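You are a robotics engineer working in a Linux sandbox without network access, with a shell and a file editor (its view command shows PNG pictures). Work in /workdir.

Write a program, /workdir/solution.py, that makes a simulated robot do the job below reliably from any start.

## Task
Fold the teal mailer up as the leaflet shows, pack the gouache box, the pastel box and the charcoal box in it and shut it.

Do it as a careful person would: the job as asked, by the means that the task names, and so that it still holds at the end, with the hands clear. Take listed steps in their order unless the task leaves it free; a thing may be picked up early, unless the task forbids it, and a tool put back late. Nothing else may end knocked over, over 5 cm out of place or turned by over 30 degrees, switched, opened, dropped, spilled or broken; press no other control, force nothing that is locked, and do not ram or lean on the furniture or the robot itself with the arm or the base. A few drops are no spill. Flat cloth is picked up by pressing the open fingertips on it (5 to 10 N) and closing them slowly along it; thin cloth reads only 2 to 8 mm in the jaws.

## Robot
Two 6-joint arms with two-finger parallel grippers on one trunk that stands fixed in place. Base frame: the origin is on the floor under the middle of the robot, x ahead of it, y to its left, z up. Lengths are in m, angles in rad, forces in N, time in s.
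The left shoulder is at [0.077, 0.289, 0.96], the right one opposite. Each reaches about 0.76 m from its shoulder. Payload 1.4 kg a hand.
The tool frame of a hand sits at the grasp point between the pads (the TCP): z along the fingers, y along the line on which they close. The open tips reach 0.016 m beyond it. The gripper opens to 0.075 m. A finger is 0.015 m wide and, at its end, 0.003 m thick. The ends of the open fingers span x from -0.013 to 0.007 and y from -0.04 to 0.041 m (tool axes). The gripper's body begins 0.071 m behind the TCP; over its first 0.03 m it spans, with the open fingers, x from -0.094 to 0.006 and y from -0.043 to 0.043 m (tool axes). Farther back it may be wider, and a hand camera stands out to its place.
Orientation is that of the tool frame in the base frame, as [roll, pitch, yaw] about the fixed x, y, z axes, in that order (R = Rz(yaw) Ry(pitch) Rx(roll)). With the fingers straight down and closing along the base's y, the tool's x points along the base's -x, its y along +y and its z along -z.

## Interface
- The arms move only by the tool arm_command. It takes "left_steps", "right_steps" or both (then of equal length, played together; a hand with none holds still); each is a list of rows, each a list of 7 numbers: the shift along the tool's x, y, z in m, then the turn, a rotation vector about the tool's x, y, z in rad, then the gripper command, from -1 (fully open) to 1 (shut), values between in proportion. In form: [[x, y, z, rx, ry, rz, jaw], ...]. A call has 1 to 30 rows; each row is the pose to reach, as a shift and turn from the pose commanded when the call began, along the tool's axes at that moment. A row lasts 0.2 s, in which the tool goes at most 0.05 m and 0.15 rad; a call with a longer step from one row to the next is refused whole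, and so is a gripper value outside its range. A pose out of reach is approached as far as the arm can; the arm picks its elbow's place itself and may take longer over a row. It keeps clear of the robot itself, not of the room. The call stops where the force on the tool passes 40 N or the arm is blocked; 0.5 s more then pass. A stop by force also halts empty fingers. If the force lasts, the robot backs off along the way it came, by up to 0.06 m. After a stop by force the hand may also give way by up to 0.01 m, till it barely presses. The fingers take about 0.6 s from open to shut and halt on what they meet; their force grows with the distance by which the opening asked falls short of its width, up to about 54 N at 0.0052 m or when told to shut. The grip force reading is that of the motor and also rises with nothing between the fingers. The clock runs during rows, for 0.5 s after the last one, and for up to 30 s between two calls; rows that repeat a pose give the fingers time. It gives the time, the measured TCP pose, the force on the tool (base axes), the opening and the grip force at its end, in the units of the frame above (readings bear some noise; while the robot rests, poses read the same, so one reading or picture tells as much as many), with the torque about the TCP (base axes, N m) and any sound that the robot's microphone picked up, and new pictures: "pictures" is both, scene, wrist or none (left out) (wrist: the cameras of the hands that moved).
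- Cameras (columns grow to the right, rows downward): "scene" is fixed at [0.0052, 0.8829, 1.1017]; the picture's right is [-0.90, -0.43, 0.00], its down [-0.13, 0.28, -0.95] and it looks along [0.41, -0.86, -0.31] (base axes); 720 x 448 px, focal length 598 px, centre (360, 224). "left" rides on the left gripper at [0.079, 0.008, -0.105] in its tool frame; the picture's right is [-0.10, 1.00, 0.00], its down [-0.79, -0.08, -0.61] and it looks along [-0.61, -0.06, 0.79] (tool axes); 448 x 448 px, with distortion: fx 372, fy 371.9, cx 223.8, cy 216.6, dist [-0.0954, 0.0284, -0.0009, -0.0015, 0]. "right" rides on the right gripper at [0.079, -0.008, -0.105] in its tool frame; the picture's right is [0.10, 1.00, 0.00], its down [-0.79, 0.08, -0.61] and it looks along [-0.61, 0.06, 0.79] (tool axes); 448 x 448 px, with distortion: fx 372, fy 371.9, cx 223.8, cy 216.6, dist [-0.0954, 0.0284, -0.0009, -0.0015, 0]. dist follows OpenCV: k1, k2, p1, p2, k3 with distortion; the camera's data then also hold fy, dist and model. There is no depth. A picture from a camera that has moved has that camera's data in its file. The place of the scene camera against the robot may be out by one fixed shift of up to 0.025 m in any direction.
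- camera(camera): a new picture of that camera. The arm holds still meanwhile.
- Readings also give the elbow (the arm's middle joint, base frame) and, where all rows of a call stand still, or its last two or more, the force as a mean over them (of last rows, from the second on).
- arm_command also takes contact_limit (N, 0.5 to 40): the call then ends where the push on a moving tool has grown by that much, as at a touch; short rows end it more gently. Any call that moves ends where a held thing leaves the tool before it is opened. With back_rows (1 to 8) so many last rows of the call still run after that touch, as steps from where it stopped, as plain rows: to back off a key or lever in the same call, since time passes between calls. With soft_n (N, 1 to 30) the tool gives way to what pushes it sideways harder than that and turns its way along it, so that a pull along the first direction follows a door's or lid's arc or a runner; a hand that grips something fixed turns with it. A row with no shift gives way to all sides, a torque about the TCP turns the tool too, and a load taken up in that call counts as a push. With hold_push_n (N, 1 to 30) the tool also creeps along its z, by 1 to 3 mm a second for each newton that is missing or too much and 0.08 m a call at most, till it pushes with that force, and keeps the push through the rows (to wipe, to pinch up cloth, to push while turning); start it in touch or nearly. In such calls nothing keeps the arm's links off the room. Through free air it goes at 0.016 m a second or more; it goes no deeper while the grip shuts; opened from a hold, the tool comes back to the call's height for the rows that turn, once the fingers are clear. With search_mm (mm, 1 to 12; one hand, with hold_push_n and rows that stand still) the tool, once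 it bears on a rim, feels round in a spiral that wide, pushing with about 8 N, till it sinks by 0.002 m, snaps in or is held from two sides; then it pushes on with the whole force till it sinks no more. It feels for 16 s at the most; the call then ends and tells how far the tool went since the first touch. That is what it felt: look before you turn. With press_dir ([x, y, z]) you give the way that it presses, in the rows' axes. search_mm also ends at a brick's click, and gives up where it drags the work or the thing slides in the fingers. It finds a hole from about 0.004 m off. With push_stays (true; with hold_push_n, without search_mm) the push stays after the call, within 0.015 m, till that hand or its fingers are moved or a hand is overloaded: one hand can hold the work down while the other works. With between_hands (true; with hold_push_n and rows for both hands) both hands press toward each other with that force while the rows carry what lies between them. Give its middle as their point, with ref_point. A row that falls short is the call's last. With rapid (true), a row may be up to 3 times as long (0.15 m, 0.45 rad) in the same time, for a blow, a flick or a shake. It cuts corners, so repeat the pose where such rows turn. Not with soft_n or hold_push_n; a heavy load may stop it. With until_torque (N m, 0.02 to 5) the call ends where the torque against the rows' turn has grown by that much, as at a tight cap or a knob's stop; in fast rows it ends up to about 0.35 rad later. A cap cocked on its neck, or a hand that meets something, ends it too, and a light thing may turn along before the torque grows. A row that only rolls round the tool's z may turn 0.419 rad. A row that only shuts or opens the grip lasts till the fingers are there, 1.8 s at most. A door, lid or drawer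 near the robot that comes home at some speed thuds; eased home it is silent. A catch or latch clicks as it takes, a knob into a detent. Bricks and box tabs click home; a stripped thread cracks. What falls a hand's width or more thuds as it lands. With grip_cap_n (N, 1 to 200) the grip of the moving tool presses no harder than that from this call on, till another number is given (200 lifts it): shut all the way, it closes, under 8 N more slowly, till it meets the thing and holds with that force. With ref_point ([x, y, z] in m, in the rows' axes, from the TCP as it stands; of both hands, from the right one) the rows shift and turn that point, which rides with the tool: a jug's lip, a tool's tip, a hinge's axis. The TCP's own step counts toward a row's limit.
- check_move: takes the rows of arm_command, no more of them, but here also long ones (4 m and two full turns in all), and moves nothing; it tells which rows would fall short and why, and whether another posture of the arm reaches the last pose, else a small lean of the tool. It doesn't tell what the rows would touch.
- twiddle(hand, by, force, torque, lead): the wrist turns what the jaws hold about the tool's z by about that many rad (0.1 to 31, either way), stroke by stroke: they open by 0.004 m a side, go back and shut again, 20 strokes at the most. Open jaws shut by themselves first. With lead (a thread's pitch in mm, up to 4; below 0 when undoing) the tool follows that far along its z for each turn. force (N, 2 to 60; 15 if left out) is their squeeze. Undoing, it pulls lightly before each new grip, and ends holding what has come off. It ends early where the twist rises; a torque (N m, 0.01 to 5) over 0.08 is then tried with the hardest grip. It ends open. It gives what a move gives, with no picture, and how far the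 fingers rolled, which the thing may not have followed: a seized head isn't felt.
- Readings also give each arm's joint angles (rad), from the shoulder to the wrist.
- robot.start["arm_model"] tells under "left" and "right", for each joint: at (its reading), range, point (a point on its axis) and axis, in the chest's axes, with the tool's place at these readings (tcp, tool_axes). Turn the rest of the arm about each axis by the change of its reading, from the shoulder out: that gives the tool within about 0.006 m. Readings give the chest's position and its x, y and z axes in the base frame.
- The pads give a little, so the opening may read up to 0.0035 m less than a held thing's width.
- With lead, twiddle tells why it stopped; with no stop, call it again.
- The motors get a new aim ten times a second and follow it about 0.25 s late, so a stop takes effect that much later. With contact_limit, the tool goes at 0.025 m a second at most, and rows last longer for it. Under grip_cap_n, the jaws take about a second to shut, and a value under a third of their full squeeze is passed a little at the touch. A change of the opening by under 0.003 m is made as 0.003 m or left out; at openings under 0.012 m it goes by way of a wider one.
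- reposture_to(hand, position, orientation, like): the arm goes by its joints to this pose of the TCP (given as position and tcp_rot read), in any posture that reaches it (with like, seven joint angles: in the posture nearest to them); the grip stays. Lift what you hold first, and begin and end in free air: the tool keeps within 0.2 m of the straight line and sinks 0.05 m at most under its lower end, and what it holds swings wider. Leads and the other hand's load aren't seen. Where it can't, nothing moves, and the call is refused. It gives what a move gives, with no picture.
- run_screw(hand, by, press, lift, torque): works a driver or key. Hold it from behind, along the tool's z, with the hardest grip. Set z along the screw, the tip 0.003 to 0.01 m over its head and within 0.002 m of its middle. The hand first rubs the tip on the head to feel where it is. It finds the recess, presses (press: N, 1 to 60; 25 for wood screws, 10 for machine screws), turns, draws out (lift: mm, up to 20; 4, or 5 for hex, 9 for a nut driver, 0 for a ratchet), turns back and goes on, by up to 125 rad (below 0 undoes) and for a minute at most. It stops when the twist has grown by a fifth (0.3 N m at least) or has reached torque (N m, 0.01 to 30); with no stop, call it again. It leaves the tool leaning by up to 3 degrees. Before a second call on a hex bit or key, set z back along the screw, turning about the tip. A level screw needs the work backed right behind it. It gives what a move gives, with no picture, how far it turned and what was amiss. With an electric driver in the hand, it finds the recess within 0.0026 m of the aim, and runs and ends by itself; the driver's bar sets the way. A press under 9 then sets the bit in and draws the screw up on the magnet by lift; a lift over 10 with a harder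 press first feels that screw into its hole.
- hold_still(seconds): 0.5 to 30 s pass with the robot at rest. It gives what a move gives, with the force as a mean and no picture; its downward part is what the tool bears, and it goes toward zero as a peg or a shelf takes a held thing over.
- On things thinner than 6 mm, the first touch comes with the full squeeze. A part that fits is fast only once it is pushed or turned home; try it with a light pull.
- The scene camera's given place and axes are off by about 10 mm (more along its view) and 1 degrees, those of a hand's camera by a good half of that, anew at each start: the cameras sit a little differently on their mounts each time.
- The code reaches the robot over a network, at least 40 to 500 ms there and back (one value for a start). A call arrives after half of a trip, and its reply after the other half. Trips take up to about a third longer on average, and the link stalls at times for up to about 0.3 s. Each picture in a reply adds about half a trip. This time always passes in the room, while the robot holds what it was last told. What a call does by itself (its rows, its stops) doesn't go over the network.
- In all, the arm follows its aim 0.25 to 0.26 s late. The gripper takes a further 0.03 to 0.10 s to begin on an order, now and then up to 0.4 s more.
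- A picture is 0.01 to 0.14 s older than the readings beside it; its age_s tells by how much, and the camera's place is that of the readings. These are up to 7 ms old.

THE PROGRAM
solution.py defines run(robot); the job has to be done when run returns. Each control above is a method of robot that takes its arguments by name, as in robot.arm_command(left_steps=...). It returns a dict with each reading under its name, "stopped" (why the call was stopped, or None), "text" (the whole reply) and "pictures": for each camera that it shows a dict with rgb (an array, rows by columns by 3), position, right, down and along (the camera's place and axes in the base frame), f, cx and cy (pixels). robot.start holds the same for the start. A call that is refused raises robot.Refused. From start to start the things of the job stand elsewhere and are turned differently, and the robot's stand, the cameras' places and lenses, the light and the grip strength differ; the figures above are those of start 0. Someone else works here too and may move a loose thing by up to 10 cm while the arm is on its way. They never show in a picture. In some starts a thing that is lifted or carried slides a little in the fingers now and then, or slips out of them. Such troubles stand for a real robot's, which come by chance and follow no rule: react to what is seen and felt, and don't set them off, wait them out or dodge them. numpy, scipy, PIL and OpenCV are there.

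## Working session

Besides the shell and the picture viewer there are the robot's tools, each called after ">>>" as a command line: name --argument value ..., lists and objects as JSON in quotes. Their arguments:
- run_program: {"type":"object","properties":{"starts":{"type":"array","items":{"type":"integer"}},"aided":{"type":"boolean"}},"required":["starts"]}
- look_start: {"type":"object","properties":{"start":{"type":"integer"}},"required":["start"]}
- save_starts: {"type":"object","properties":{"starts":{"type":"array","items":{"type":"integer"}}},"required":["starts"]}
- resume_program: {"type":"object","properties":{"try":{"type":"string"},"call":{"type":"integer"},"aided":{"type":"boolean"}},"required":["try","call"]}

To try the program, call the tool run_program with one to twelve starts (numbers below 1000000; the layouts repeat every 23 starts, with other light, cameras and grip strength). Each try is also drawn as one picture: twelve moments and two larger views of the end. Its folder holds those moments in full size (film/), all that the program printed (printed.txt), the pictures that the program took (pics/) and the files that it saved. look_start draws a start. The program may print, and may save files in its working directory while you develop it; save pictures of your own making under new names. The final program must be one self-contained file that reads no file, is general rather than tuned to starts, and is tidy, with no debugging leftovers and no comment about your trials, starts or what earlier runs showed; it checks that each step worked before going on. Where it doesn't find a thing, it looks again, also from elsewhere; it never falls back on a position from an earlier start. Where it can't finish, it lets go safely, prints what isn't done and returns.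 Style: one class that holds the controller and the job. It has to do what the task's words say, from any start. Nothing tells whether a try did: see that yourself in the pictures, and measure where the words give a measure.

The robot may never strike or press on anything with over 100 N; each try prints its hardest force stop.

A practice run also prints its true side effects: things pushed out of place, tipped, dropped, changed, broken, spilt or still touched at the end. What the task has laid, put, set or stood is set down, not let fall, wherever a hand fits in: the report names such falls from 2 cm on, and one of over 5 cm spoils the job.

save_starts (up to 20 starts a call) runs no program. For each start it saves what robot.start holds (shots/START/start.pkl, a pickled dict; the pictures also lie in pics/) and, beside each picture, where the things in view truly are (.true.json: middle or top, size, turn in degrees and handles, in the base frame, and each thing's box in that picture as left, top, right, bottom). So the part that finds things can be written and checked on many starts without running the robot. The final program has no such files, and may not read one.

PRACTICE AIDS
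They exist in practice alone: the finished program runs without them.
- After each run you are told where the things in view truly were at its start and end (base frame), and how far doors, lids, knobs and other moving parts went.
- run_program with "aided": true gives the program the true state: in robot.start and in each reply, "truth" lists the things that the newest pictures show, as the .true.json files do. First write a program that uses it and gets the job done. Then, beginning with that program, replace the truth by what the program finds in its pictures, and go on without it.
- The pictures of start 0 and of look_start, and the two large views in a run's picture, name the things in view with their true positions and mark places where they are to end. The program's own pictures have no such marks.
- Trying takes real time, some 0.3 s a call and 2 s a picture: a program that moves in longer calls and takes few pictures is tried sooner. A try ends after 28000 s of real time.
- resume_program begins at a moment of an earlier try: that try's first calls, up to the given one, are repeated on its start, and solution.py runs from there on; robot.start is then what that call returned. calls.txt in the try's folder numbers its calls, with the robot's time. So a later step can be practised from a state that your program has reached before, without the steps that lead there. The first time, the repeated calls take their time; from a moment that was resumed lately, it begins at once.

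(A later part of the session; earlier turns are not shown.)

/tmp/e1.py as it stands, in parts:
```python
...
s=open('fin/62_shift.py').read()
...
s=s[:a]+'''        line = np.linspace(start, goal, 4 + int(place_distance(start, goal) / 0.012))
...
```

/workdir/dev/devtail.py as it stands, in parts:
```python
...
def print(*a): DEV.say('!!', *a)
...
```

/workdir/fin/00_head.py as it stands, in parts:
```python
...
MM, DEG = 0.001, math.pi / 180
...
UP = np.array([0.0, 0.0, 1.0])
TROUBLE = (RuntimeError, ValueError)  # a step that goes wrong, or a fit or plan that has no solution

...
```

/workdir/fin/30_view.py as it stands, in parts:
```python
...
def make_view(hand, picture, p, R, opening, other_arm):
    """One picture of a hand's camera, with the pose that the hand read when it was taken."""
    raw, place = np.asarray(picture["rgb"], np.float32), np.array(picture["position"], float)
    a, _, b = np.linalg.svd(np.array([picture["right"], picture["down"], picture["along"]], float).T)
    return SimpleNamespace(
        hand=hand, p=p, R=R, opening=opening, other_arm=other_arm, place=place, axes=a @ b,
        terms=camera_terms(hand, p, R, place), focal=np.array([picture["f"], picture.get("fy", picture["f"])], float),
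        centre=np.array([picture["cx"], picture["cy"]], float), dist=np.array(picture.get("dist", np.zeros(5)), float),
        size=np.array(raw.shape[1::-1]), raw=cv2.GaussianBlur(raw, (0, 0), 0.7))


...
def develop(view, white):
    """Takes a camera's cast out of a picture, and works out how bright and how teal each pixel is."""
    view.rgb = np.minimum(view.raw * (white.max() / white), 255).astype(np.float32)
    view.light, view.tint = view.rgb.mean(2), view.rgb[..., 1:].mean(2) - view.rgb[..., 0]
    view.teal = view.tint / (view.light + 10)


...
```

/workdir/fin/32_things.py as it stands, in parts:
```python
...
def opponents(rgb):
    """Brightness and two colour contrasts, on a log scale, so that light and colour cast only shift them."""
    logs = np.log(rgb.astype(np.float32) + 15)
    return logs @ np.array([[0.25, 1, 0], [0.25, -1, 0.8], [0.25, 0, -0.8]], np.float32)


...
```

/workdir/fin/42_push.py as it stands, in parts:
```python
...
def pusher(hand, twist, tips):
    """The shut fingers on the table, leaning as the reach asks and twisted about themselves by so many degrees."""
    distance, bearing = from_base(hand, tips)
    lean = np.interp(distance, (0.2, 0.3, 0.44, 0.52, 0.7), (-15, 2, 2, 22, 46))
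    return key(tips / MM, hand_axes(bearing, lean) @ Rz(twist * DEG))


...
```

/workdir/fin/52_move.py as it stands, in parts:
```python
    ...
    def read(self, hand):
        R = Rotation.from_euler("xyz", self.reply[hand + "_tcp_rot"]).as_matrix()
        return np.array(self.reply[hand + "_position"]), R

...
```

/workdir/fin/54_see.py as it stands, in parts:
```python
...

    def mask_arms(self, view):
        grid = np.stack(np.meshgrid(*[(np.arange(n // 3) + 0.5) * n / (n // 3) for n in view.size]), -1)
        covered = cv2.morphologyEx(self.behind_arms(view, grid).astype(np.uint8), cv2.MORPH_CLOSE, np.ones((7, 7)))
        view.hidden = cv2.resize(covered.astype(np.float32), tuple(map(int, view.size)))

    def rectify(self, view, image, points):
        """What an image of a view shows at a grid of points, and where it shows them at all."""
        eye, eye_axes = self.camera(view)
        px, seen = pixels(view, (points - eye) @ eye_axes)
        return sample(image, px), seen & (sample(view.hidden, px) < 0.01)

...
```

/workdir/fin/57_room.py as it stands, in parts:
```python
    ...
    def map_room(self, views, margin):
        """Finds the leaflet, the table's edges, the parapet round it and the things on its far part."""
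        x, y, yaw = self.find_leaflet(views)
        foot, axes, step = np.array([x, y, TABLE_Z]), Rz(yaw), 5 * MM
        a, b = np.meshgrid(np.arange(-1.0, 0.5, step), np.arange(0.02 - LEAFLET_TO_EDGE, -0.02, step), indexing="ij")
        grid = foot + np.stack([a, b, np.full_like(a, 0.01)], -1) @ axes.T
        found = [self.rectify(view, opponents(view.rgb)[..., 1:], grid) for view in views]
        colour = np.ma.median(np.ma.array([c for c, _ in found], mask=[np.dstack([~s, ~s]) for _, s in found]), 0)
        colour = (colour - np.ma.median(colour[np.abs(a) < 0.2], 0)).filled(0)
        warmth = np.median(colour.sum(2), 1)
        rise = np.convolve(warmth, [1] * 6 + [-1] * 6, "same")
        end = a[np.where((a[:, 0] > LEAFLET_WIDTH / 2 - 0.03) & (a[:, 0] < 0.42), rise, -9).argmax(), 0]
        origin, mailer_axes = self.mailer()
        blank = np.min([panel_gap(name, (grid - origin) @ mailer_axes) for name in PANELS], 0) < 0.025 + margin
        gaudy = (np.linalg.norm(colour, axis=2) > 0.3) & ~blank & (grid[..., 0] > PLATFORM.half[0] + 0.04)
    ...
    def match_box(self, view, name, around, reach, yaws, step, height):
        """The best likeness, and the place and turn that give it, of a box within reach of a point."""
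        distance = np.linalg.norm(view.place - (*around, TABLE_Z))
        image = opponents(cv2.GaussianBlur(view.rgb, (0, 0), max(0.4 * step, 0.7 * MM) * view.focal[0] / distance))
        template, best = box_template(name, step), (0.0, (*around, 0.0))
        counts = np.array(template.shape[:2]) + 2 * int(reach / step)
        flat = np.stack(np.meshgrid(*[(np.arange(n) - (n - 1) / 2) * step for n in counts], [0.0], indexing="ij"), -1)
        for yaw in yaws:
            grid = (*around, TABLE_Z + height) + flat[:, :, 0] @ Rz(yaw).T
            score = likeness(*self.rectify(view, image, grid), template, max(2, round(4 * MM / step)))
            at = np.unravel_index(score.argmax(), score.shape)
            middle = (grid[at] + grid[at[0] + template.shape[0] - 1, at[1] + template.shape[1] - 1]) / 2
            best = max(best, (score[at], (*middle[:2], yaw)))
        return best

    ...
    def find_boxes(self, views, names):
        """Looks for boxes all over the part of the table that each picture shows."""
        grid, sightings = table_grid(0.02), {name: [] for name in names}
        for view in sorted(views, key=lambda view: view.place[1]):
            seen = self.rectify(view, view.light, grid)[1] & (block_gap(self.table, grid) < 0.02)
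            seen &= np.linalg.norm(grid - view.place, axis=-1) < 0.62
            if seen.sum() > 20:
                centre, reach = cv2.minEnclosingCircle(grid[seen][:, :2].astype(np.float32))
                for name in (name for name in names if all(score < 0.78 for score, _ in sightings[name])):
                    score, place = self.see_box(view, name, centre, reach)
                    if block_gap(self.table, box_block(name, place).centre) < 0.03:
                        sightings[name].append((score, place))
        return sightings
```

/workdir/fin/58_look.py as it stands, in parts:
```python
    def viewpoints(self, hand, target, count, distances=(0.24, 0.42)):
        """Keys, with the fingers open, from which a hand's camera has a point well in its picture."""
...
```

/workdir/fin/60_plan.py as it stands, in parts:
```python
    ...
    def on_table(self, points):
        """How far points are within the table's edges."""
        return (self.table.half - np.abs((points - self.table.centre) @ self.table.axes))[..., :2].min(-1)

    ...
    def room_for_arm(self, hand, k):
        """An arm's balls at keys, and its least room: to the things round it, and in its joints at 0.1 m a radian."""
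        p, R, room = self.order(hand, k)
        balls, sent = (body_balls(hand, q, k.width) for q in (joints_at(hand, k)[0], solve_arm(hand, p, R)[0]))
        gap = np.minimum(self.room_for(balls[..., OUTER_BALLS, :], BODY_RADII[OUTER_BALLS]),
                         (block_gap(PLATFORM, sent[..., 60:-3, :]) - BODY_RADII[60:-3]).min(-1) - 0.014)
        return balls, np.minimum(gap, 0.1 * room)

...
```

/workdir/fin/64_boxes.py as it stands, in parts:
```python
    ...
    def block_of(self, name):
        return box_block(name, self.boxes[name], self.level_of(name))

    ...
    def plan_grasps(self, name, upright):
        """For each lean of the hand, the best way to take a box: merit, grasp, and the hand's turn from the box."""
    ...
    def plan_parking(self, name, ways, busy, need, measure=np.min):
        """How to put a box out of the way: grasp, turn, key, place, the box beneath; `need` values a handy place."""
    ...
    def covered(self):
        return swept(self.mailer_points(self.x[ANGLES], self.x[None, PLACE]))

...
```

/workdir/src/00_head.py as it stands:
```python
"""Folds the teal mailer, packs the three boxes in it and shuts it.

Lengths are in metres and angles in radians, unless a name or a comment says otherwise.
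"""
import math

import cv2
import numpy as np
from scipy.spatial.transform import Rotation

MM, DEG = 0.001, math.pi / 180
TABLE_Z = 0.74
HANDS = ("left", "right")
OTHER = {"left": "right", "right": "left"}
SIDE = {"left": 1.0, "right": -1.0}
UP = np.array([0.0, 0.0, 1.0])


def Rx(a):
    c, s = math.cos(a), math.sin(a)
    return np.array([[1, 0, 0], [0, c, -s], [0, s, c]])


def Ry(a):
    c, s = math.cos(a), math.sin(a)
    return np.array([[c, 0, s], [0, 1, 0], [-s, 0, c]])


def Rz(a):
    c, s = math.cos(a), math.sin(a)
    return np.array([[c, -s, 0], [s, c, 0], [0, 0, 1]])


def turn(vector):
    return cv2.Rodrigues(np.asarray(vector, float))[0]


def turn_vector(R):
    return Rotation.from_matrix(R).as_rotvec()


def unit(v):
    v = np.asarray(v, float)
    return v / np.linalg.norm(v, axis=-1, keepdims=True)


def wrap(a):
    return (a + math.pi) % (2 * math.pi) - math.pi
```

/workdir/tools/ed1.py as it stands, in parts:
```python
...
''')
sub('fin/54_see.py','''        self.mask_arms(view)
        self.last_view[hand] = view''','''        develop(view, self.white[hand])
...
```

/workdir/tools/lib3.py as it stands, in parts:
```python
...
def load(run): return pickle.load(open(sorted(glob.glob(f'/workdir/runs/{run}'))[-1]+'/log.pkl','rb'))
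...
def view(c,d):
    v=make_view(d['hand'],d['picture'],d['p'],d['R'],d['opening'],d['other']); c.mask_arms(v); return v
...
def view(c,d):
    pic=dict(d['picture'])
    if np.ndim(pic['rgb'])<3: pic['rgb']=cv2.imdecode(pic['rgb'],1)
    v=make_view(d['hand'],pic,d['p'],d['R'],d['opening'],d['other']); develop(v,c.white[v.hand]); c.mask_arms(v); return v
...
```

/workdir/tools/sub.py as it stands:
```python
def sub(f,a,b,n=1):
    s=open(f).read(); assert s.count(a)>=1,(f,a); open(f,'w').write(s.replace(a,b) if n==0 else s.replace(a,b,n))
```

```bash
cd /workdir; ls runs/097_start1020; cat runs/097_start1020/log.txt; cat runs/097_start1020/printed.txt | tail; tail -3 runs/097_start1020/calls.txt; for d in runs/097_*; do echo "${d: -4} $(tail -1 $d/log.txt | cut -c1-70) | $(grep -h '!!' $d/log.txt | cut -c4-75 | tr '\n' ';')"; done; free -g; nproc
```

```text
calls.txt
film
film.png
log.txt
pics
printed.txt
solution.py
  survey 
      anchor r 1/5 -> 1/5 1.0s other 0 
      anchor l 1/6 -> 1/6 1.1s other 0 
calibration [0.64 0.99]
calibration [0.76 0.99]
116 118.2 s check_move
117 120.4 s arm_command
118 120.7 s camera
1012 calls 668 robot time 1206.2 real 1111 done: ['lid'] | 
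1013 calls 631 robot time 1184.8 real 1117 done: ['lid'] | 
1015 calls 631 robot time 1135.1 real 1115 done: ['lid'] | 
1016 calls 689 robot time 1387.8 real 1259 done: ['lid'] | pastel box: the pastel box is not in the fingers;
1018 calls 651 robot time 1171.0 real 1167 done: ['lid'] | 
1019 calls 738 robot time 1634.8 real 1361 done: ['lid'] | clearing: the gouache box is not in the fingers;pastel box: the right hand was stopped: stopped in row 3 (right hand): t;pastel box: the right hand was stopped: stopped in row 6 (right hand): t;
1020 calibration [0.76 0.99] | 
1021 calls 725 robot time 1897.4 real 1454 done: ['lid'] | clearing: the charcoal box is not in the fingers;
1024 calls 659 robot time 1327.7 real 1229 done: ['lid'] | gouache box: the right hand was stopped: stopped in row 3 (right hand): ;
1026 calls 718 robot time 1506.7 real 1271 done: ['lid'] | 
1028 calls 611 robot time 1060.1 real 1090 done: ['lid'] | 
1034 calls 641 robot time 1191.0 real 1097 done: ['lid'] | 
               total        used        free      shared  buff/cache   available
Mem:               3           0           3           0           0           3
Swap:              0           0           0
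2
```

```bash
cd /workdir && sed -n 36,46p fin/30_view.py; grep -n "\.raw\|\.rgb\|\.light\|\.tint\|\.teal\b\|\.hidden\|last_view" fin/*.py | grep -v "^fin/57" | cut -c5-170; sed -n 1,44p fin/62_shift.py
```

```text
    view.light, view.tint = view.rgb.mean(2), view.rgb[..., 1:].mean(2) - view.rgb[..., 0]
    view.teal = view.tint / (view.light + 10)


def view_from(view, p, R):
    """The same camera, without a picture, with its hand at another pose."""
    place = p + R @ view.R.T @ (view.place - view.p)
    return SimpleNamespace(**{**vars(view), "p": p, "R": R, "place": place, "axes": R @ view.R.T @ view.axes,
                              "terms": camera_terms(view.hand, p, R, place)})


30_view.py:26:        colours = view.raw[::3, ::3].reshape(-1, 3)
30_view.py:35:    view.rgb = np.minimum(view.raw * (white.max() / white), 255).astype(np.float32)
30_view.py:36:    view.light, view.tint = view.rgb.mean(2), view.rgb[..., 1:].mean(2) - view.rgb[..., 0]
30_view.py:37:    view.teal = view.tint / (view.light + 10)
30_view.py:84:    tint, teal, hidden = sample(view.tint, lines), sample(view.teal, lines), sample(view.hidden, lines) > 0.01
50_state.py:32:        self.boxes, self.last_view, self.random, self.surveys = {}, {}, np.random.default_rng(1), 0
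54_see.py:8:        self.last_view[hand] = view
54_see.py:25:        view.hidden = cv2.resize(covered.astype(np.float32), tuple(map(int, view.size)))
54_see.py:31:        return sample(image, px), seen & (sample(view.hidden, px) < 0.01)
54_see.py:38:            teal, seen = self.rectify(view, view.teal, grid)
54_see.py:63:            image = np.sort([view.light for view in views], 0)[first:].mean(0)
55_search.py:14:        votes = cv2.blur(np.clip((view.teal - 0.28) * 10, -1, 1) * (view.hidden < 0.01), (3, 3))
58_look.py:30:        camera = SimpleNamespace(**{**vars(self.last_view[hand]), "opening": OPENING,
62_shift.py:86:            teal, self.x[PLACE] = self.snap(hand).teal > 0.3, leg[-1]
    # ------------------------------------------------------------ moving the mailer

    def plan_pushes(self, goal):
        """Pushes that take the flat blank toward a place: for each the hand, its twist, its way and the blank's way."""
        grid, pushers = table_grid(0.015), [(hand, twist) for twist in (0, -70, 70) for hand in HANDS]
        reach = [np.minimum(self.room_for_arm(hand, pusher(hand, twist, grid))[1],
                            self.on_table(grid)).astype(np.float32)
                 for hand, twist in pushers]
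        least = min(self.room_for_mailer({}, self.x[None, PLACE])[0] - 0.006, 0.002)
        beam, best = [(0.0, self.x[PLACE], [])], (3 * place_distance(self.x[PLACE], goal) + 0.012, [])
        for _ in range(7):
            options = []
            for cost, place, plan in beam:
                places, tips = pushed(place)
                cells, rooms = (tips - grid[0, 0])[..., 1::-1] / 0.015, []
                for (hand, twist), room in zip(pushers, reach):
                    distance = from_base(hand, tips)[0]
                    digs_in = (distance > 0.47) & (distance[:, 1:2] - distance[:, :1] > 0.01)
                    if twist:
                        ahead = unit(np.gradient(tips, axis=1))
                        digs_in |= (pusher(hand, twist, tips).R[..., 0] * ahead).sum(-1) > 0.45
                    rooms.append(np.where(digs_in, -1, np.minimum(sample(room, cells), AMPLE - 0.005 * bool(twist))))
                rooms = np.minimum.accumulate(rooms, 2)
                usable, room = rooms.max(0) > 0.008, np.full(tips.shape[:2], -1.0)
                usable[self.useless] = False
                room[usable] = self.room_for_mailer({}, places[usable])
                for n, m in np.argwhere(np.minimum.accumulate(room, 1)[:, 1:] > least) + (0, 1):
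                    tight = max(0.015 - room[n, m], 0) + max(0.02 - rooms[:, n, m].max(), 0)
                    step = (*pushers[rooms[:, n, m].argmax()], tips[n, :m + 1], places[n, :m + 1], n)
                    options.append((cost + 0.03 + 0.3 * PUSH_STEPS[m] + 1.5 * tight, places[n, m], plan + [step]))
            beam = []
            for option in sorted(options, key=lambda option: option[0] + 1.5 * place_distance(option[1], goal))[:600]:
                if len(beam) < 14 and all(place_distance(option[1], other[1]) > 0.025 for other in beam):
                    beam.append(option)
                    best = min(best, (option[0] + 3 * place_distance(option[1], goal), option[2]),
                               key=lambda pair: pair[0])
            beam = [option for option in beam if option[0] + 0.04 < best[0]]
        return best[1]

    def stroke(self, hand, twist, tips, newtons):
        """Sets the shut fingers down at the first of some points, and draws them through the others."""
        start, *keys = (pusher(hand, twist, tip) for tip in tips)
        self.park(OTHER[hand])
        self.travel(hand, shifted(start, 0, 0, 40))
```

```bash
cd /workdir && python3 - <<'EOF'
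exec(open('/workdir/tools/sub.py').read())
sub('fin/30_view.py', '''    raw, place = np.asarray(picture["rgb"], np.float32), np.array(picture["position"], float)''', '''    raw, place = np.array(picture["rgb"], np.uint8), np.array(picture["position"], float)''')
sub('fin/30_view.py', '''        size=np.array(raw.shape[1::-1]), raw=cv2.GaussianBlur(raw, (0, 0), 0.7))
''', '''        size=np.array(raw.shape[1::-1]), raw=raw)


def colours_of(view, white):
    """A picture, smoothed, and without the cast of a camera that shows white in this colour."""
    smooth = cv2.GaussianBlur(view.raw.astype(np.float32), (0, 0), 0.7)
    return np.minimum(smooth * (white.max() / white).astype(np.float32), 255)
''')
sub('fin/30_view.py', '''view.raw[::3, ::3].reshape(-1, 3)''', '''colours_of(view, np.ones(3))[::3, ::3].reshape(-1, 3)''')
sub('fin/30_view.py', '''    """Takes a camera's cast out of a picture, and works out how bright and how teal each pixel is."""
    view.rgb = np.minimum(view.raw * (white.max() / white), 255).astype(np.float32)
    view.light, view.tint = view.rgb.mean(2), view.rgb[..., 1:].mean(2) - view.rgb[..., 0]
    view.teal = view.tint / (view.light + 10)
''', '''    """Works out how teal each pixel of a picture is: as such, and for its brightness."""
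    rgb = colours_of(view, white)
    view.tint = rgb[..., 1:].mean(2) - rgb[..., 0]
    view.teal = view.tint / (rgb.mean(2) + 10)
''')
sub('fin/54_see.py', '''np.sort([view.light for view in views], 0)''', '''np.sort([self.colours(view).mean(2) for view in views], 0)''')
sub('fin/54_see.py', '''    def mask_arms(self''', '''    def colours(self, view):
        return colours_of(view, self.white[view.hand])

    def mask_arms(self''')
sub('fin/57_room.py', '''opponents(view.rgb)[..., 1:]''', '''opponents(self.colours(view))[..., 1:]''')
sub('fin/57_room.py', '''        image = opponents(cv2.GaussianBlur(view.rgb, (0, 0), max(0.4 * step, 0.7 * MM) * view.focal[0] / distance))
''', '''        blur = max(0.4 * step, 0.7 * MM) * view.focal[0] / distance
        image = opponents(cv2.GaussianBlur(self.colours(view), (0, 0), blur))
''')
sub('fin/57_room.py', '''self.rectify(view, view.light, grid)''', '''self.rectify(view, view.teal, grid)''')
sub('fin/62_shift.py', '''        reach = [np.minimum(self.room_for_arm(hand, pusher(hand, twist, grid))[1],
                            self.on_table(grid)).astype(np.float32)
                 for hand, twist in pushers]
''', '''        reach = [[self.room_for_arm(hand, pusher(hand, twist, row))[1] for row in grid] for hand, twist in pushers]
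        reach = np.minimum(reach, self.on_table(grid)).astype(np.float32)
''')
EOF
grep -n "\.rgb\|\.light" fin/*.py; sed -n 1,10p fin/54_see.py; sed -n '/def see_fingertips/,$p' fin/54_see.py; grep -n "white" fin/50_state.py; python3 -c "
import pickle; s=pickle.load(open('shots/0/start.pkl','rb')); print(type(s['pictures']['left']['rgb']), s['pictures']['left']['rgb'].dtype)"
cat >> tools/mem.py <<'EOF'
step('clear',lambda:c.plan_parking('gouache',busy) if hasattr(c,'plan_parking') else None)
EOF
grep -n "    def " fin/64_boxes.py | cut -c1-110 | sed -n 4,14p; python3 tools/mem.py 097_start1021 2>&1 | tail -14 | cut -c1-150
```

```text
    # ------------------------------------------------------------ looking

    def snap(self, hand):
        picture = self.call("camera", camera=hand)["pictures"][hand]
        view = make_view(hand, picture, *self.read(hand), self.width(hand), self.arm_balls(OTHER[hand]))
        develop(view, self.white[hand])
        self.mask_arms(view)
        self.last_view[hand] = view
        return view

    def see_fingertips(self, views):
        """Finds both open fingertips as what stays dark in all of a camera's pictures."""
        view, tips = views[-1], TIP + np.outer((-1, 1), (0, 0.039, 0))
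        guesses = pixels(view, (view.p + tips @ view.R.T - view.place) @ view.axes)[0]
        for first in (-3, 0, -1):
            image = np.sort([self.colours(view).mean(2) for view in views], 0)[first:].mean(0)
            found = [fingertip_pixel(image, guess) for guess in guesses]
            if all(pixel is not None for pixel in found) and np.ptp((found - guesses)[:, 1]) < 9:
                for tip, pixel in zip(tips, found):
                    self.see_fingertip(view, tip, pixel)
                return

33:        self.white = dict.fromkeys(HANDS, np.ones(3))
<class 'numpy.ndarray'> uint8
34:    def level_of(self, name):
44:    def fill(self):
47:    def block_of(self, name):
50:    def room_for_grasp(self, name, k, over_others=False):
65:    def plan_grasps(self, name, upright):
82:    def free_places(self, name):
98:    def plan_parking(self, name, ways, busy, need, measure=np.min):
123:    def sight_box(self, name, view, reach):
130:    def locate_box(self, name):
145:    def note_boxes(self, views):
154:    def draw_near(self, name):
[ 0.453  0.071 -1.808]
busy         held    7.3 peak   25.3 rss 229 max 238 cpu 13.6
pushes       held    0.4 peak   25.0 rss 232 max 238 cpu 12.5
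Traceback (most recent call last):
  File "/workdir/tools/mem.py", line 20, in <module>
    step('clear',lambda:c.plan_parking('gouache',busy) if hasattr(c,'plan_parking') else None)
    ~~~~^^^^^^^^^^^^^^^^^^^^^^^^^^^^^^^^^^^^^^^^^^^^^^^^^^^^^^^^^^^^^^^^^^^^^^^^^^^^^^^^^^^^^^
  File "/workdir/tools/mem.py", line 9, in step
    tracemalloc.reset_peak(); a=tracemalloc.get_traced_memory()[0]; t=time.process_time(); r=f(); b,p=tracemalloc.get_traced_memory()
                                                                                             ~^^
  File "/workdir/tools/mem.py", line 20, in <lambda>
    step('clear',lambda:c.plan_parking('gouache',busy) if hasattr(c,'plan_parking') else None)
                        ~~~~~~~~~~~~~~^^^^^^^^^^^^^^^^
TypeError: MailerJob.plan_parking() missing 2 required positional arguments: 'busy' and 'need'
```

```bash
cd /workdir && sed -n 82,300p fin/64_boxes.py
```

```text
    def free_places(self, name):
        """Where a box could lie: sets of places, each with its level and the box beneath it or None."""
        grid, others = table_grid(0.015).reshape(-1, 3), [other for other in self.boxes if other != name]
        distance, bearing = from_base("right", grid)
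        near = (self.on_table(grid) > 0.03) & (self.room_for(grid[:, None]) > 0.03) & (distance < 0.68)
        places = np.vstack([np.c_[grid[near, :2], (bearing[near] + twist) * DEG] for twist in range(-90, 91, 22)])
        origins, axes = placed(places)
        outlines = origins[:, None] + box_outline(name) @ transposed(axes)
        room = np.minimum(self.on_table(outlines).min(1), self.room_for(outlines))
        room = np.minimum(room, leeway(name, places, self.covered()) - 0.012)
        for other in others:
            room = np.minimum(room, block_gap(self.block_of(other), outlines + 0.008 * UP).min(1) - 0.012)
        return [(places[room > 0.007], 0, None)] + [
            (self.boxes[other] + np.outer((0, math.pi), UP), self.level_of(other) + BOXES[other][0][2], other)
            for other in others if other not in self.beneath.values()]

    def plan_parking(self, name, ways, busy, need, measure=np.min):
        """How to put a box out of the way: grasp, turn, key, place, the box beneath; `need` values a handy place."""
        options = []
        for places, level, other in self.free_places(name):
            clear = leeway(name, places, busy, level, measure)
            if other:
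                clear = np.minimum(clear, leeway(other, self.boxes[other][None], busy, self.level_of(other), measure))
            places, clear = places[clear > LEEWAY], clear[clear > LEEWAY]
            if len(places):
                again = Grasp(22, 0, 0, BOXES[name][0][1] + 16)
                handy = self.room_for_grasp(name, box_key(places, level, again), other) > 0.008
                on_top = np.max([self.room_for_grasp(name, box_key(places, 34, Grasp(lean, 0, 0, 66)), other)
                                 for lean in (15, 32, 47)], 0)
                stackable = (leeway("charcoal", places, busy, 34) > LEEWAY) & (on_top > 0.008)
                way = place_distance(places, self.boxes[name])
                score = (np.minimum(clear, 0.025) + 0.15 * clear - 0.005 * way) / MM
                score += 25 * stackable + need * handy - 12 * bool(other)
                for merit, grasp, flip in ways:
                    room = self.room_for_grasp(name, box_key(places, level, grasp), other) / MM
                    scores = np.where(room > 2, score + np.minimum(room, 18) + merit / 2 - 40 * (room < 7), -99)
                    place = places[scores.argmax()]
                    options.append((scores.max(), grasp, flip, box_key(place, level, grasp, True), place, other))
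        best = max(options, key=lambda option: option[0], default=(-99,))
        return best[1:] if best[0] > -99 else None

    def sight_box(self, name, view, reach):
        """Looks for a box in a picture, near where it is thought to be."""
        score, place = self.see_box(view, name, self.boxes[name][:2], reach, self.level_of(name) * MM)
        if score > BOX_LIKENESS:
            self.boxes[name] = place
        return score > BOX_LIKENESS

    def locate_box(self, name):
        """Looks at a box from close by; if it is not there, round about; and then all over the table."""
        self.park("left")
        for reach, distances in ((0.04, (0.17, 0.25)), (0.12, (0.24, 0.32)), (0.15, (0.3, 0.42)), (0.15, (0.3, 0.42))):
            options = self.viewpoints("right", self.block_of(name).centre, 20, distances) if name in self.boxes else []
            if options:
                self.travel("right", min(options, key=lambda k: (k.R @ SIGHT)[2] + self.random.uniform(0, reach * 2)))
                if self.sight_box(name, self.snap("right"), reach):
                    return
        self.boxes.pop(name, None)
        self.beneath.pop(name, None)
        self.note_boxes(self.survey(("right",)))
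        if name not in self.boxes:
            raise RuntimeError(f"the {name} box is not to be seen")

    def note_boxes(self, views):
        """Finds the boxes whose places are not known."""
        found = self.find_boxes(views, [name for name in BOXES if name not in self.boxes and name not in self.packed])
        sightings = [(score, name, place) for name in found for score, place in found[name]]
        for score, name, place in sorted(sightings, key=lambda sighting: -sighting[0]):
            apart = all(np.linalg.norm((place - other)[:2]) > 0.03 for other in self.boxes.values())
            if score > BOX_LIKENESS and name not in self.boxes and apart:
                self.boxes[name] = place

    def draw_near(self, name):
        """Draws a box that cannot be grasped toward the arm with a fingertip: by one end, to turn it, or by its top."""
        (origin, axes), (length, width, height) = placed(self.boxes[name]), BOXES[name][0]
        foot, radial = origin + self.level_of(name) * MM * UP, Rz(from_base("right", origin)[1] * DEG)[:, 0]
        span = 0.35 * MM / np.abs(radial @ axes[:, :2] / (length, width)).max()
        strokes = [(0.3, foot + height * MM * UP + np.outer((span, span - 2 * span / (1 - FOLLOWING)), radial), 4)]
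        spots = [(a * length, s * width / 2, (0, s, 0)) for a in (-0.3, 0, 0.3) for s in (-1, 1)]
        for along, across, normal in spots + [(s * length / 2, 0, (s, 0, 0)) for s in (-1, 1)]:
            arm, outward = axes @ (along, across, 0) * MM, axes @ normal
            aligning = np.cross(arm, -outward)[2] * np.cross(axes[:, 0], radial)[2] * (axes[:, 0] @ radial)
            strokes.append((outward @ radial + 40 * aligning,
                            foot + arm + np.outer((0.022, -0.04), outward) + 0.005 * UP, 0))
        options = []
        for merit, tips, newtons in strokes:
            for twist in (0, -70, 70):
                room = self.room_for_grasp(name, pusher("right", twist, tips)).min()
                options.append((merit + 10 * min(room, 0.02) - 9 * (room < 0.003), twist, tips, newtons))
        score, twist, tips, newtons = max(options, key=lambda option: option[0])
        if score < -5:
            raise RuntimeError(f"the {name} box is out of reach")
        self.stroke("right", twist, tips, newtons)
        self.boxes[name] = self.boxes[name] + (tips[1] - tips[0]) / 2

    def has_box(self, name):
        return abs(self.width("right") / MM - BOXES[name][0][1]) < 5

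    def pick_up(self, name, grasp, flip):
        """Checks from above that a box still lies there, and closes the fingers on it; gives the key of that."""
        before, level = self.boxes[name], self.level_of(name)
        above = shifted(box_key(before + flip * UP, level, grasp), 0, 0, HOVER)
        back = shifted(above, *(25 * above.R[:, 0] + 15 * UP))
        self.travel("right", back if self.room_for_arm("right", back)[1] > 0.008 else above)
        if self.sight_box(name, self.snap("right"), 0.11) and np.linalg.norm((before - self.boxes[name])[:2]) > 0.02:
            raise RuntimeError(f"the {name} box has been moved")
        if abs(wrap(2 * (self.boxes[name] - before)[2])) > 0.4:
            raise RuntimeError(f"the {name} box has been turned")
        flip += math.pi * (abs(wrap((self.boxes[name] - before)[2])) > 2)
        k = box_key(self.boxes[name] + flip * UP, level, grasp)
        self.move("right", shifted(k, 0, 0, 22), exact=True)
        self.move("right", k, speed=0.05)
        self.move("right", k._replace(grip=True), hold=9, grip_cap_n=25)
        if not self.has_box(name):
            raise RuntimeError(f"the {name} box is not in the fingers")
        return k._replace(grip=True)

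    def set_down(self, name, k, hover):
        """Lowers a held box to a key, and lets go when it rests at the right height."""
        self.move("right", shifted(k, 0, 0, 10), speed=0.08, exact=True)
        self.land("right", pressing(shifted(k, 0, 0, -1), 3), hold=1)
        if not self.has_box(name) or self.where("right").tip[2] > k.tip[2] + 0.012:
            self.move("right", shifted(k, 0, 0, hover))
            raise RuntimeError(f"the {name} box does not come to rest")
        wide = opened(k, BOXES[name][0][1] + 10)
        self.move("right", wide, hold=2, grip_cap_n=200)
        self.move("right", shifted(wide, 0, 0, hover))

    def move_box(self, name, grasp, flip, goal, hover):
        """Takes a box and sets it down at a key; if that fails, it goes back to where it was."""
        k = self.pick_up(name, grasp, flip)
        balls = self.block_of(name).centre + (box_outline(name) * (0.8, 0.65, 0)) @ Rz(self.boxes[name][2]).T
        self.load["right"] = (balls - k.tip) @ k.R + TIP
        place, beneath = self.boxes.pop(name), self.beneath.pop(name, None)
        try:
            self.move("right", shifted(k, 0, 0, HOVER), speed=0.08)
            self.travel("right", shifted(goal, 0, 0, hover))
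            if hover > HOVER:
                self.glance("right")
            self.set_down(name, goal, hover)
        except RuntimeError:
            if self.has_box(name):
                self.travel("right", shifted(k, 0, 0, HOVER))
                self.set_down(name, k, HOVER)
                self.beneath.update({name: beneath} if beneath else {})
            self.boxes[name] = np.r_[self.where("right").tip[:2], place[2]]
            raise
        finally:
            self.load["right"] = NO_LOAD

    def covered(self):
        return swept(self.mailer_points(self.x[ANGLES], self.x[None, PLACE]))

    def put_aside(self, name, busy=None):
        """Puts a box clear of what is going to be swept or, failing that, where it is handy."""
        ways = self.plan_grasps(name, False)
        if not ways:
            return self.draw_near(name)
        plan = busy and self.plan_parking(name, ways, busy, 8)
        if busy and not plan and self.plan_grasps(name, True):
            plan = self.plan_parking(name, ways, busy, 8, np.mean)
        plan = plan or self.plan_parking(name, ways, self.covered(), 40)
        if not plan:
            raise RuntimeError(f"there is no place for the {name} box")
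        grasp, flip, goal, place, other = plan
        self.move_box(name, grasp, flip, goal, HOVER)
        self.boxes[name] = place
        if other:
            self.beneath[name] = other

    def leeway_of(self, name, busy):
        return leeway(name, self.boxes[name][None], busy, self.level_of(name))[0]

    def in_the_way(self, busy):
        """The boxes that lie where the work is to be done, the farthest from the right arm first."""
        names = [name for name in self.boxes if name not in self.beneath.values() and self.handled.count(name) < 6
                 and self.leeway_of(name, busy) < LEEWAY * (0.5 if name in self.handled else 2)]
        return sorted(names, key=lambda name: (self.handled.count(name), -from_base("right", self.boxes[name])[0]))

    def clear_box(self, name, busy):
        self.handled.append(name)
        self.locate_box(name)
        if name in self.in_the_way(busy):
            self.put_aside(name, busy)
            self.locate_box(name)

    def plan_packing(self, name):
        """The grasp, the hand's turn and the key in the tray with which a box goes in level; None if there are none."""
        options = []
        for merit, grasp, flip in self.plan_grasps(name, True):
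            goal, = self.at("right", in_tray(self.fill() + 5, grasp.opening, grasp.lean))
            room = min(self.room_for_arm("right", shifted(goal, 0, 0, z))[1] for z in (0, 100 - self.fill())) / MM
            if room > 4:
                options.append((merit + min(room, 18), grasp, flip, goal))
        return max(options, key=lambda option: option[0])[1:] if options else None

    def pack(self, due):
        """Puts a box into the mailer and sees that it lies there, or else does what has to be done before that."""
        name = due
        while name in self.beneath.values():
            name = next(upper for upper, lower in self.beneath.items() if lower == name)
        self.locate_box(name)
        if name != due or not self.is_inside(name):
            plan = name == due and self.plan_packing(name)
            if not plan:
                return self.put_aside(name)
            self.move_box(name, *plan, 100 - self.fill())
            self.boxes[name] = self.x[PLACE]
            self.sight_box(name, self.snap("right"), 0.03)
            self.doubt(0.004, 2)
            self.look("right", 1)
        if self.is_inside(name):
            del self.boxes[name]
            self.packed.append(name)
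```

```bash
cd /workdir && for s in 1016 1019 1024; do echo "== $s"; grep -n -B3 -A1 "!!\|stop " runs/097_start$s/log.txt | grep -v "^--" | cut -c1-130 | head -24; done
```

```text
== 1016
33-#151
34-  pinch_up front
35-   glance #44 n108 m0.62 c0.99
36:   stop 161 row 9 (right hand): the force on the tool passed its limit at 40 N (the readings are from 
37-      anchor r 9/19 -> 2/7 1.6s other 0 
70-   look 13 r2 m0.43 c0.94 @453,59,-105 B=92 L=-18
71-#370
72-  fold_side right
73:   stop 392 row 2 (right hand): the held thing left the tool
74-      light 2 w9.1 g10.1
76-      anchor r 5/7 -> 4/7 1.8s other 0 
77-   look 14 r2 m0.43 c0.95 @452,63,-105 ro=89 rt=89 ri=89 rbe=89
78-  press_side right
79:   stop 407 row 7 (right hand): the arm was blocked
80:   stop 408 row 3 (right hand): the arm was blocked
81-      anchor r 19/58 -> 4/12 1.6s other 0 
106-  move_box pastel
107-   pastel #98 s0.19 
108-      has_box w0.0 g20.3 tip [ 313. -237.  745.] lag [ 0. -2. -0.] F [-1.1, -0.4, 0.5]
109:!! pastel box: the pastel box is not in the fingers
110-   look 21 r2 m0.53 c0.87 @428,37,-96 L=-14
== 1019
13-  move_box gouache 45
14-   gouache #36 s0.86 
15-      has_box w0.0 g43.9 tip [ 415. -213.  754.] lag [-7. -3. -9.] F [-1.1, -0.4, 4.8]
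16:!! clearing: the gouache box is not in the fingers
17-   look 0 r2 m0.76 c0.98 @400,101,-101
72-   look 14 r2 m0.64 c0.95 @458,75,-102 B=92 L=-18
73-#384
74-  fold_side right
75:   stop 406 row 2 (right hand): the held thing left the tool
76-      light 2 w9.2 g7.3
78-      anchor r 4/11 -> 4/13 1.7s other 0 
79-   look 15 r2 m0.59 c0.96 @458,78,-102 ro=90 rt=89 ri=89 rbe=89
80-  press_side right
81:   stop 422 row 7 (right hand): the arm was blocked
82:   stop 423 row 3 (right hand): the arm was blocked
83-      anchor r 11/36 -> 2/7 1.9s other 0 
107-   pastel #103 s0.86 
108-  move_box pastel
109-   pastel #104 s0.71 
110:   stop 540 row 3 (right hand): the held thing left the tool
111-      has_box w27.4 g0.0 tip [ 516. -388.  787.] lag [0. 0. 0.] F [-9.1, 2.4, 0.4]
112:!! pastel box: the right hand was stopped: stopped in row 3 (right hand): the held thing left the tool; the commanded pose is 
113-      anchor r 5/7 -> 4/5 1.0s other 0 
116-   pastel #107 s0.81 
== 1024
60-   look 12 r2 m0.57 c0.94 @452,71,-103 B=89 L=-14
61-#339
62-  fold_side right
63:   stop 361 row 2 (right hand): the held thing left the tool
64-      light 2 w9.2 g10.9
66-      anchor r 4/8 -> 3/4 1.6s other 0 
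67-   look 13 r2 m0.44 c0.97 @453,73,-103 ro=91 rt=89 ri=89
68-  press_side right
69:   stop 377 row 7 (right hand): the arm was blocked
70:   stop 378 row 3 (right hand): the arm was blocked
71-      anchor r 12/58 -> 1/2 1.8s other 0 
77- ~0.03 ~0.02   look 15 l2 m0.51 c0.96 @423,30,-96
78-  take_hold left side wall
79-  fold_side left
80:   stop 428 row 2 (left hand): the held thing left the tool
81-      light 2 w9.2 g9.8
90-   gouache #88 s0.87 
91-  move_box gouache
92-   gouache #89 s0.84 
93:   stop 466 row 3 (right hand): the held thing left the tool
94-      has_box w17.7 g0.2 tip [ 479. -359.  789.] lag [0. 0. 0.] F [-1.3, 1.0, -0.5]
95:!! gouache box: the right hand was stopped: stopped in row 3 (right hand): the held thing left the tool; the commanded pose is 
96-      anchor r 5/8 -> 4/8 1.0s other 0 
```

```bash
cd /workdir && sed -i '$d' tools/mem.py && cat >> tools/mem.py <<'EOF'
ways=step('grasps',lambda:c.plan_grasps('gouache',False))
step('parking',lambda:c.plan_parking('gouache',ways,busy,8))
step('parking2',lambda:c.plan_parking('gouache',ways,c.covered(),40))
step('viewpoints',lambda:c.viewpoints('right',c.block_of('gouache').centre,20,(.17,.25)))
EOF
python3 tools/mem.py 097_start1021 2>&1 | grep held; echo; echo "check-view scores:"; grep -h -A1 "move_box" runs/0{87,97}_*/log.txt | grep -o " s0\.[0-9]*" | sort | tr -d '\n' | sed 's/ s0//g'; echo; grep -n BOX_LIKENESS fin/32_things.py; echo "stops by step:"; cat runs/0{87,97}_*/log.txt | awk '/^  [a-z]/{s=$1} /^   stop/{$1=$2=$3=$4=$5=$6=""; print s, substr($0,1,32)}' | sort | uniq -c | sort -rn
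```

```text
views        held   90.4 peak  141.5 rss 191 max 238 cpu 1.0
find_blank   held    0.0 peak    9.0 rss 200 max 238 cpu 0.2
fit          held    0.3 peak   14.3 rss 204 max 238 cpu 0.4
map_room     held    0.1 peak   32.8 rss 224 max 238 cpu 1.0
note_boxes   held    0.0 peak   13.2 rss 225 max 238 cpu 3.8
best_place   held    0.0 peak   12.0 rss 225 max 238 cpu 1.7
busy         held    7.3 peak   25.3 rss 228 max 238 cpu 13.1
pushes       held    0.4 peak   25.0 rss 233 max 238 cpu 10.9
grasps       held    0.0 peak    0.0 rss 233 max 238 cpu 2.5
parking      held    0.0 peak   13.4 rss 233 max 238 cpu 0.6
parking2     held    0.0 peak   16.4 rss 233 max 238 cpu 1.4
viewpoints   held    0.8 peak   29.1 rss 242 max 241 cpu 0.0

check-view scores:
.19.24.33.37.38.41.43.44.46.55.57.62.63.64.64.65.67.69.69.70.70.70.70.71.71.71.72.72.73.73.74.74.74.74.74.75.75.75.75.75.75.75.76.76.76.76.76.77.77.77.77.77.77.77.78.78.78.78.78.78.78.79.79.79.79.80.80.80.81.81.81.81.81.81.81.81.81.81.81.82.82.82.82.82.83.83.84.84.84.84.84.84.84.85.85.85.85.85.86.86.86.86.86.86.87.87.87.87.88.88.88.88.88.88.88.88.88.89.89.89.89.89.89.90.90.90.90.90.91.91.91.91.91
stops by step:
     38 press_side       the arm was blocked
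     28 fold_side       the held thing left the to
      6 move_box       the held thing left the to
      1 take_hold       the force on the tool pass
      1 pinch_up       the force on the tool pass
      1 fold_side       the force on the tool pass
```

```bash
cd /workdir && grep -n "BOX_LIKENESS =" fin/*.py; for f in runs/0{87,97}_*/log.txt; do grep -B1 -A2 "move_box" $f | grep -B2 -A1 " s0\.[0-4]" | grep -v "^--" | cut -c1-70 | tr '\n' '|' | sed "s/  */ /g; s/^/${f:14:4} /"; echo; done | grep -v "^$"
```

```text
fin/50_state.py:13:BOX_LIKENESS = 0.62  # from which a box counts as seen
1002  charcoal #103 s0.77 | move_box charcoal| charcoal #104 s0.38 | glance #105 n40 m0.50 c0.96|
1004  charcoal #136 s0.63 | move_box charcoal| charcoal #137 s0.41 | glance #138 n37 m0.40 c0.95|
1006  move_box gouache 45| gouache #33 s0.89 | gouache #34 s0.34 |
1012  charcoal #103 s0.66 | move_box charcoal| charcoal #104 s0.37 | glance #105 n39 m0.37 c0.97|
1013  charcoal #35 s0.78 | move_box charcoal 45| charcoal #36 s0.33 | charcoal #37 s0.77 |
1016  pastel #97 s0.90 | move_box pastel| pastel #98 s0.19 | has_box w0.0 g20.3 tip [ 313. -237. 745.] lag [ 0. -2. -0.] F [| pastel #103 s0.83 | move_box pastel| pastel #104 s0.24 | glance #105 n29 m0.00 c0.86|
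1018  charcoal #100 s0.71 | move_box charcoal| charcoal #101 s0.43 | glance #102 n51 m0.53 c0.92|
1019  pastel #32 s0.73 | move_box pastel 45| pastel #33 s0.44 | pastel #34 s0.81 |
1028  pastel #32 s0.83 | move_box pastel 45| pastel #33 s0.46 | pastel #34 s0.85 |sed: -e expression #1, char 21: unknown option to 's'
sed: -e expression #1, char 21: unknown option to 's'
sed: -e expression #1, char 21: unknown option to 's'
```

```bash
cd /workdir && python3 - <<'EOF'
exec(open('/workdir/tools/sub.py').read())
sub('fin/00_head.py', '''TROUBLE = (RuntimeError, ValueError)  # a step that goes wrong, or a fit or plan that has no solution''',
 '''TROUBLE = (RuntimeError, ValueError, LookupError)  # a step goes wrong, a fit has no solution, a thing is missing''')
EOF
cp -r fin fin_bak14; ./mkfinal; wc -l solution.py; awk 'length>120' solution.py | wc -l; grep -n "open(\|pickle\|glob\|import os" solution.py; tail -5 solution.py; python3 -c "print([(n,n%23) for n in (1043,1046,1040,1045,1048,1050,1052,1053,1054,1056)])"
```

```text
2597 solution.py
0
            self.withdraw()


def run(robot):
    MailerJob(robot).do()
[(1043, 8), (1046, 11), (1040, 5), (1045, 10), (1048, 13), (1050, 15), (1052, 17), (1053, 18), (1054, 19), (1056, 21)]
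```

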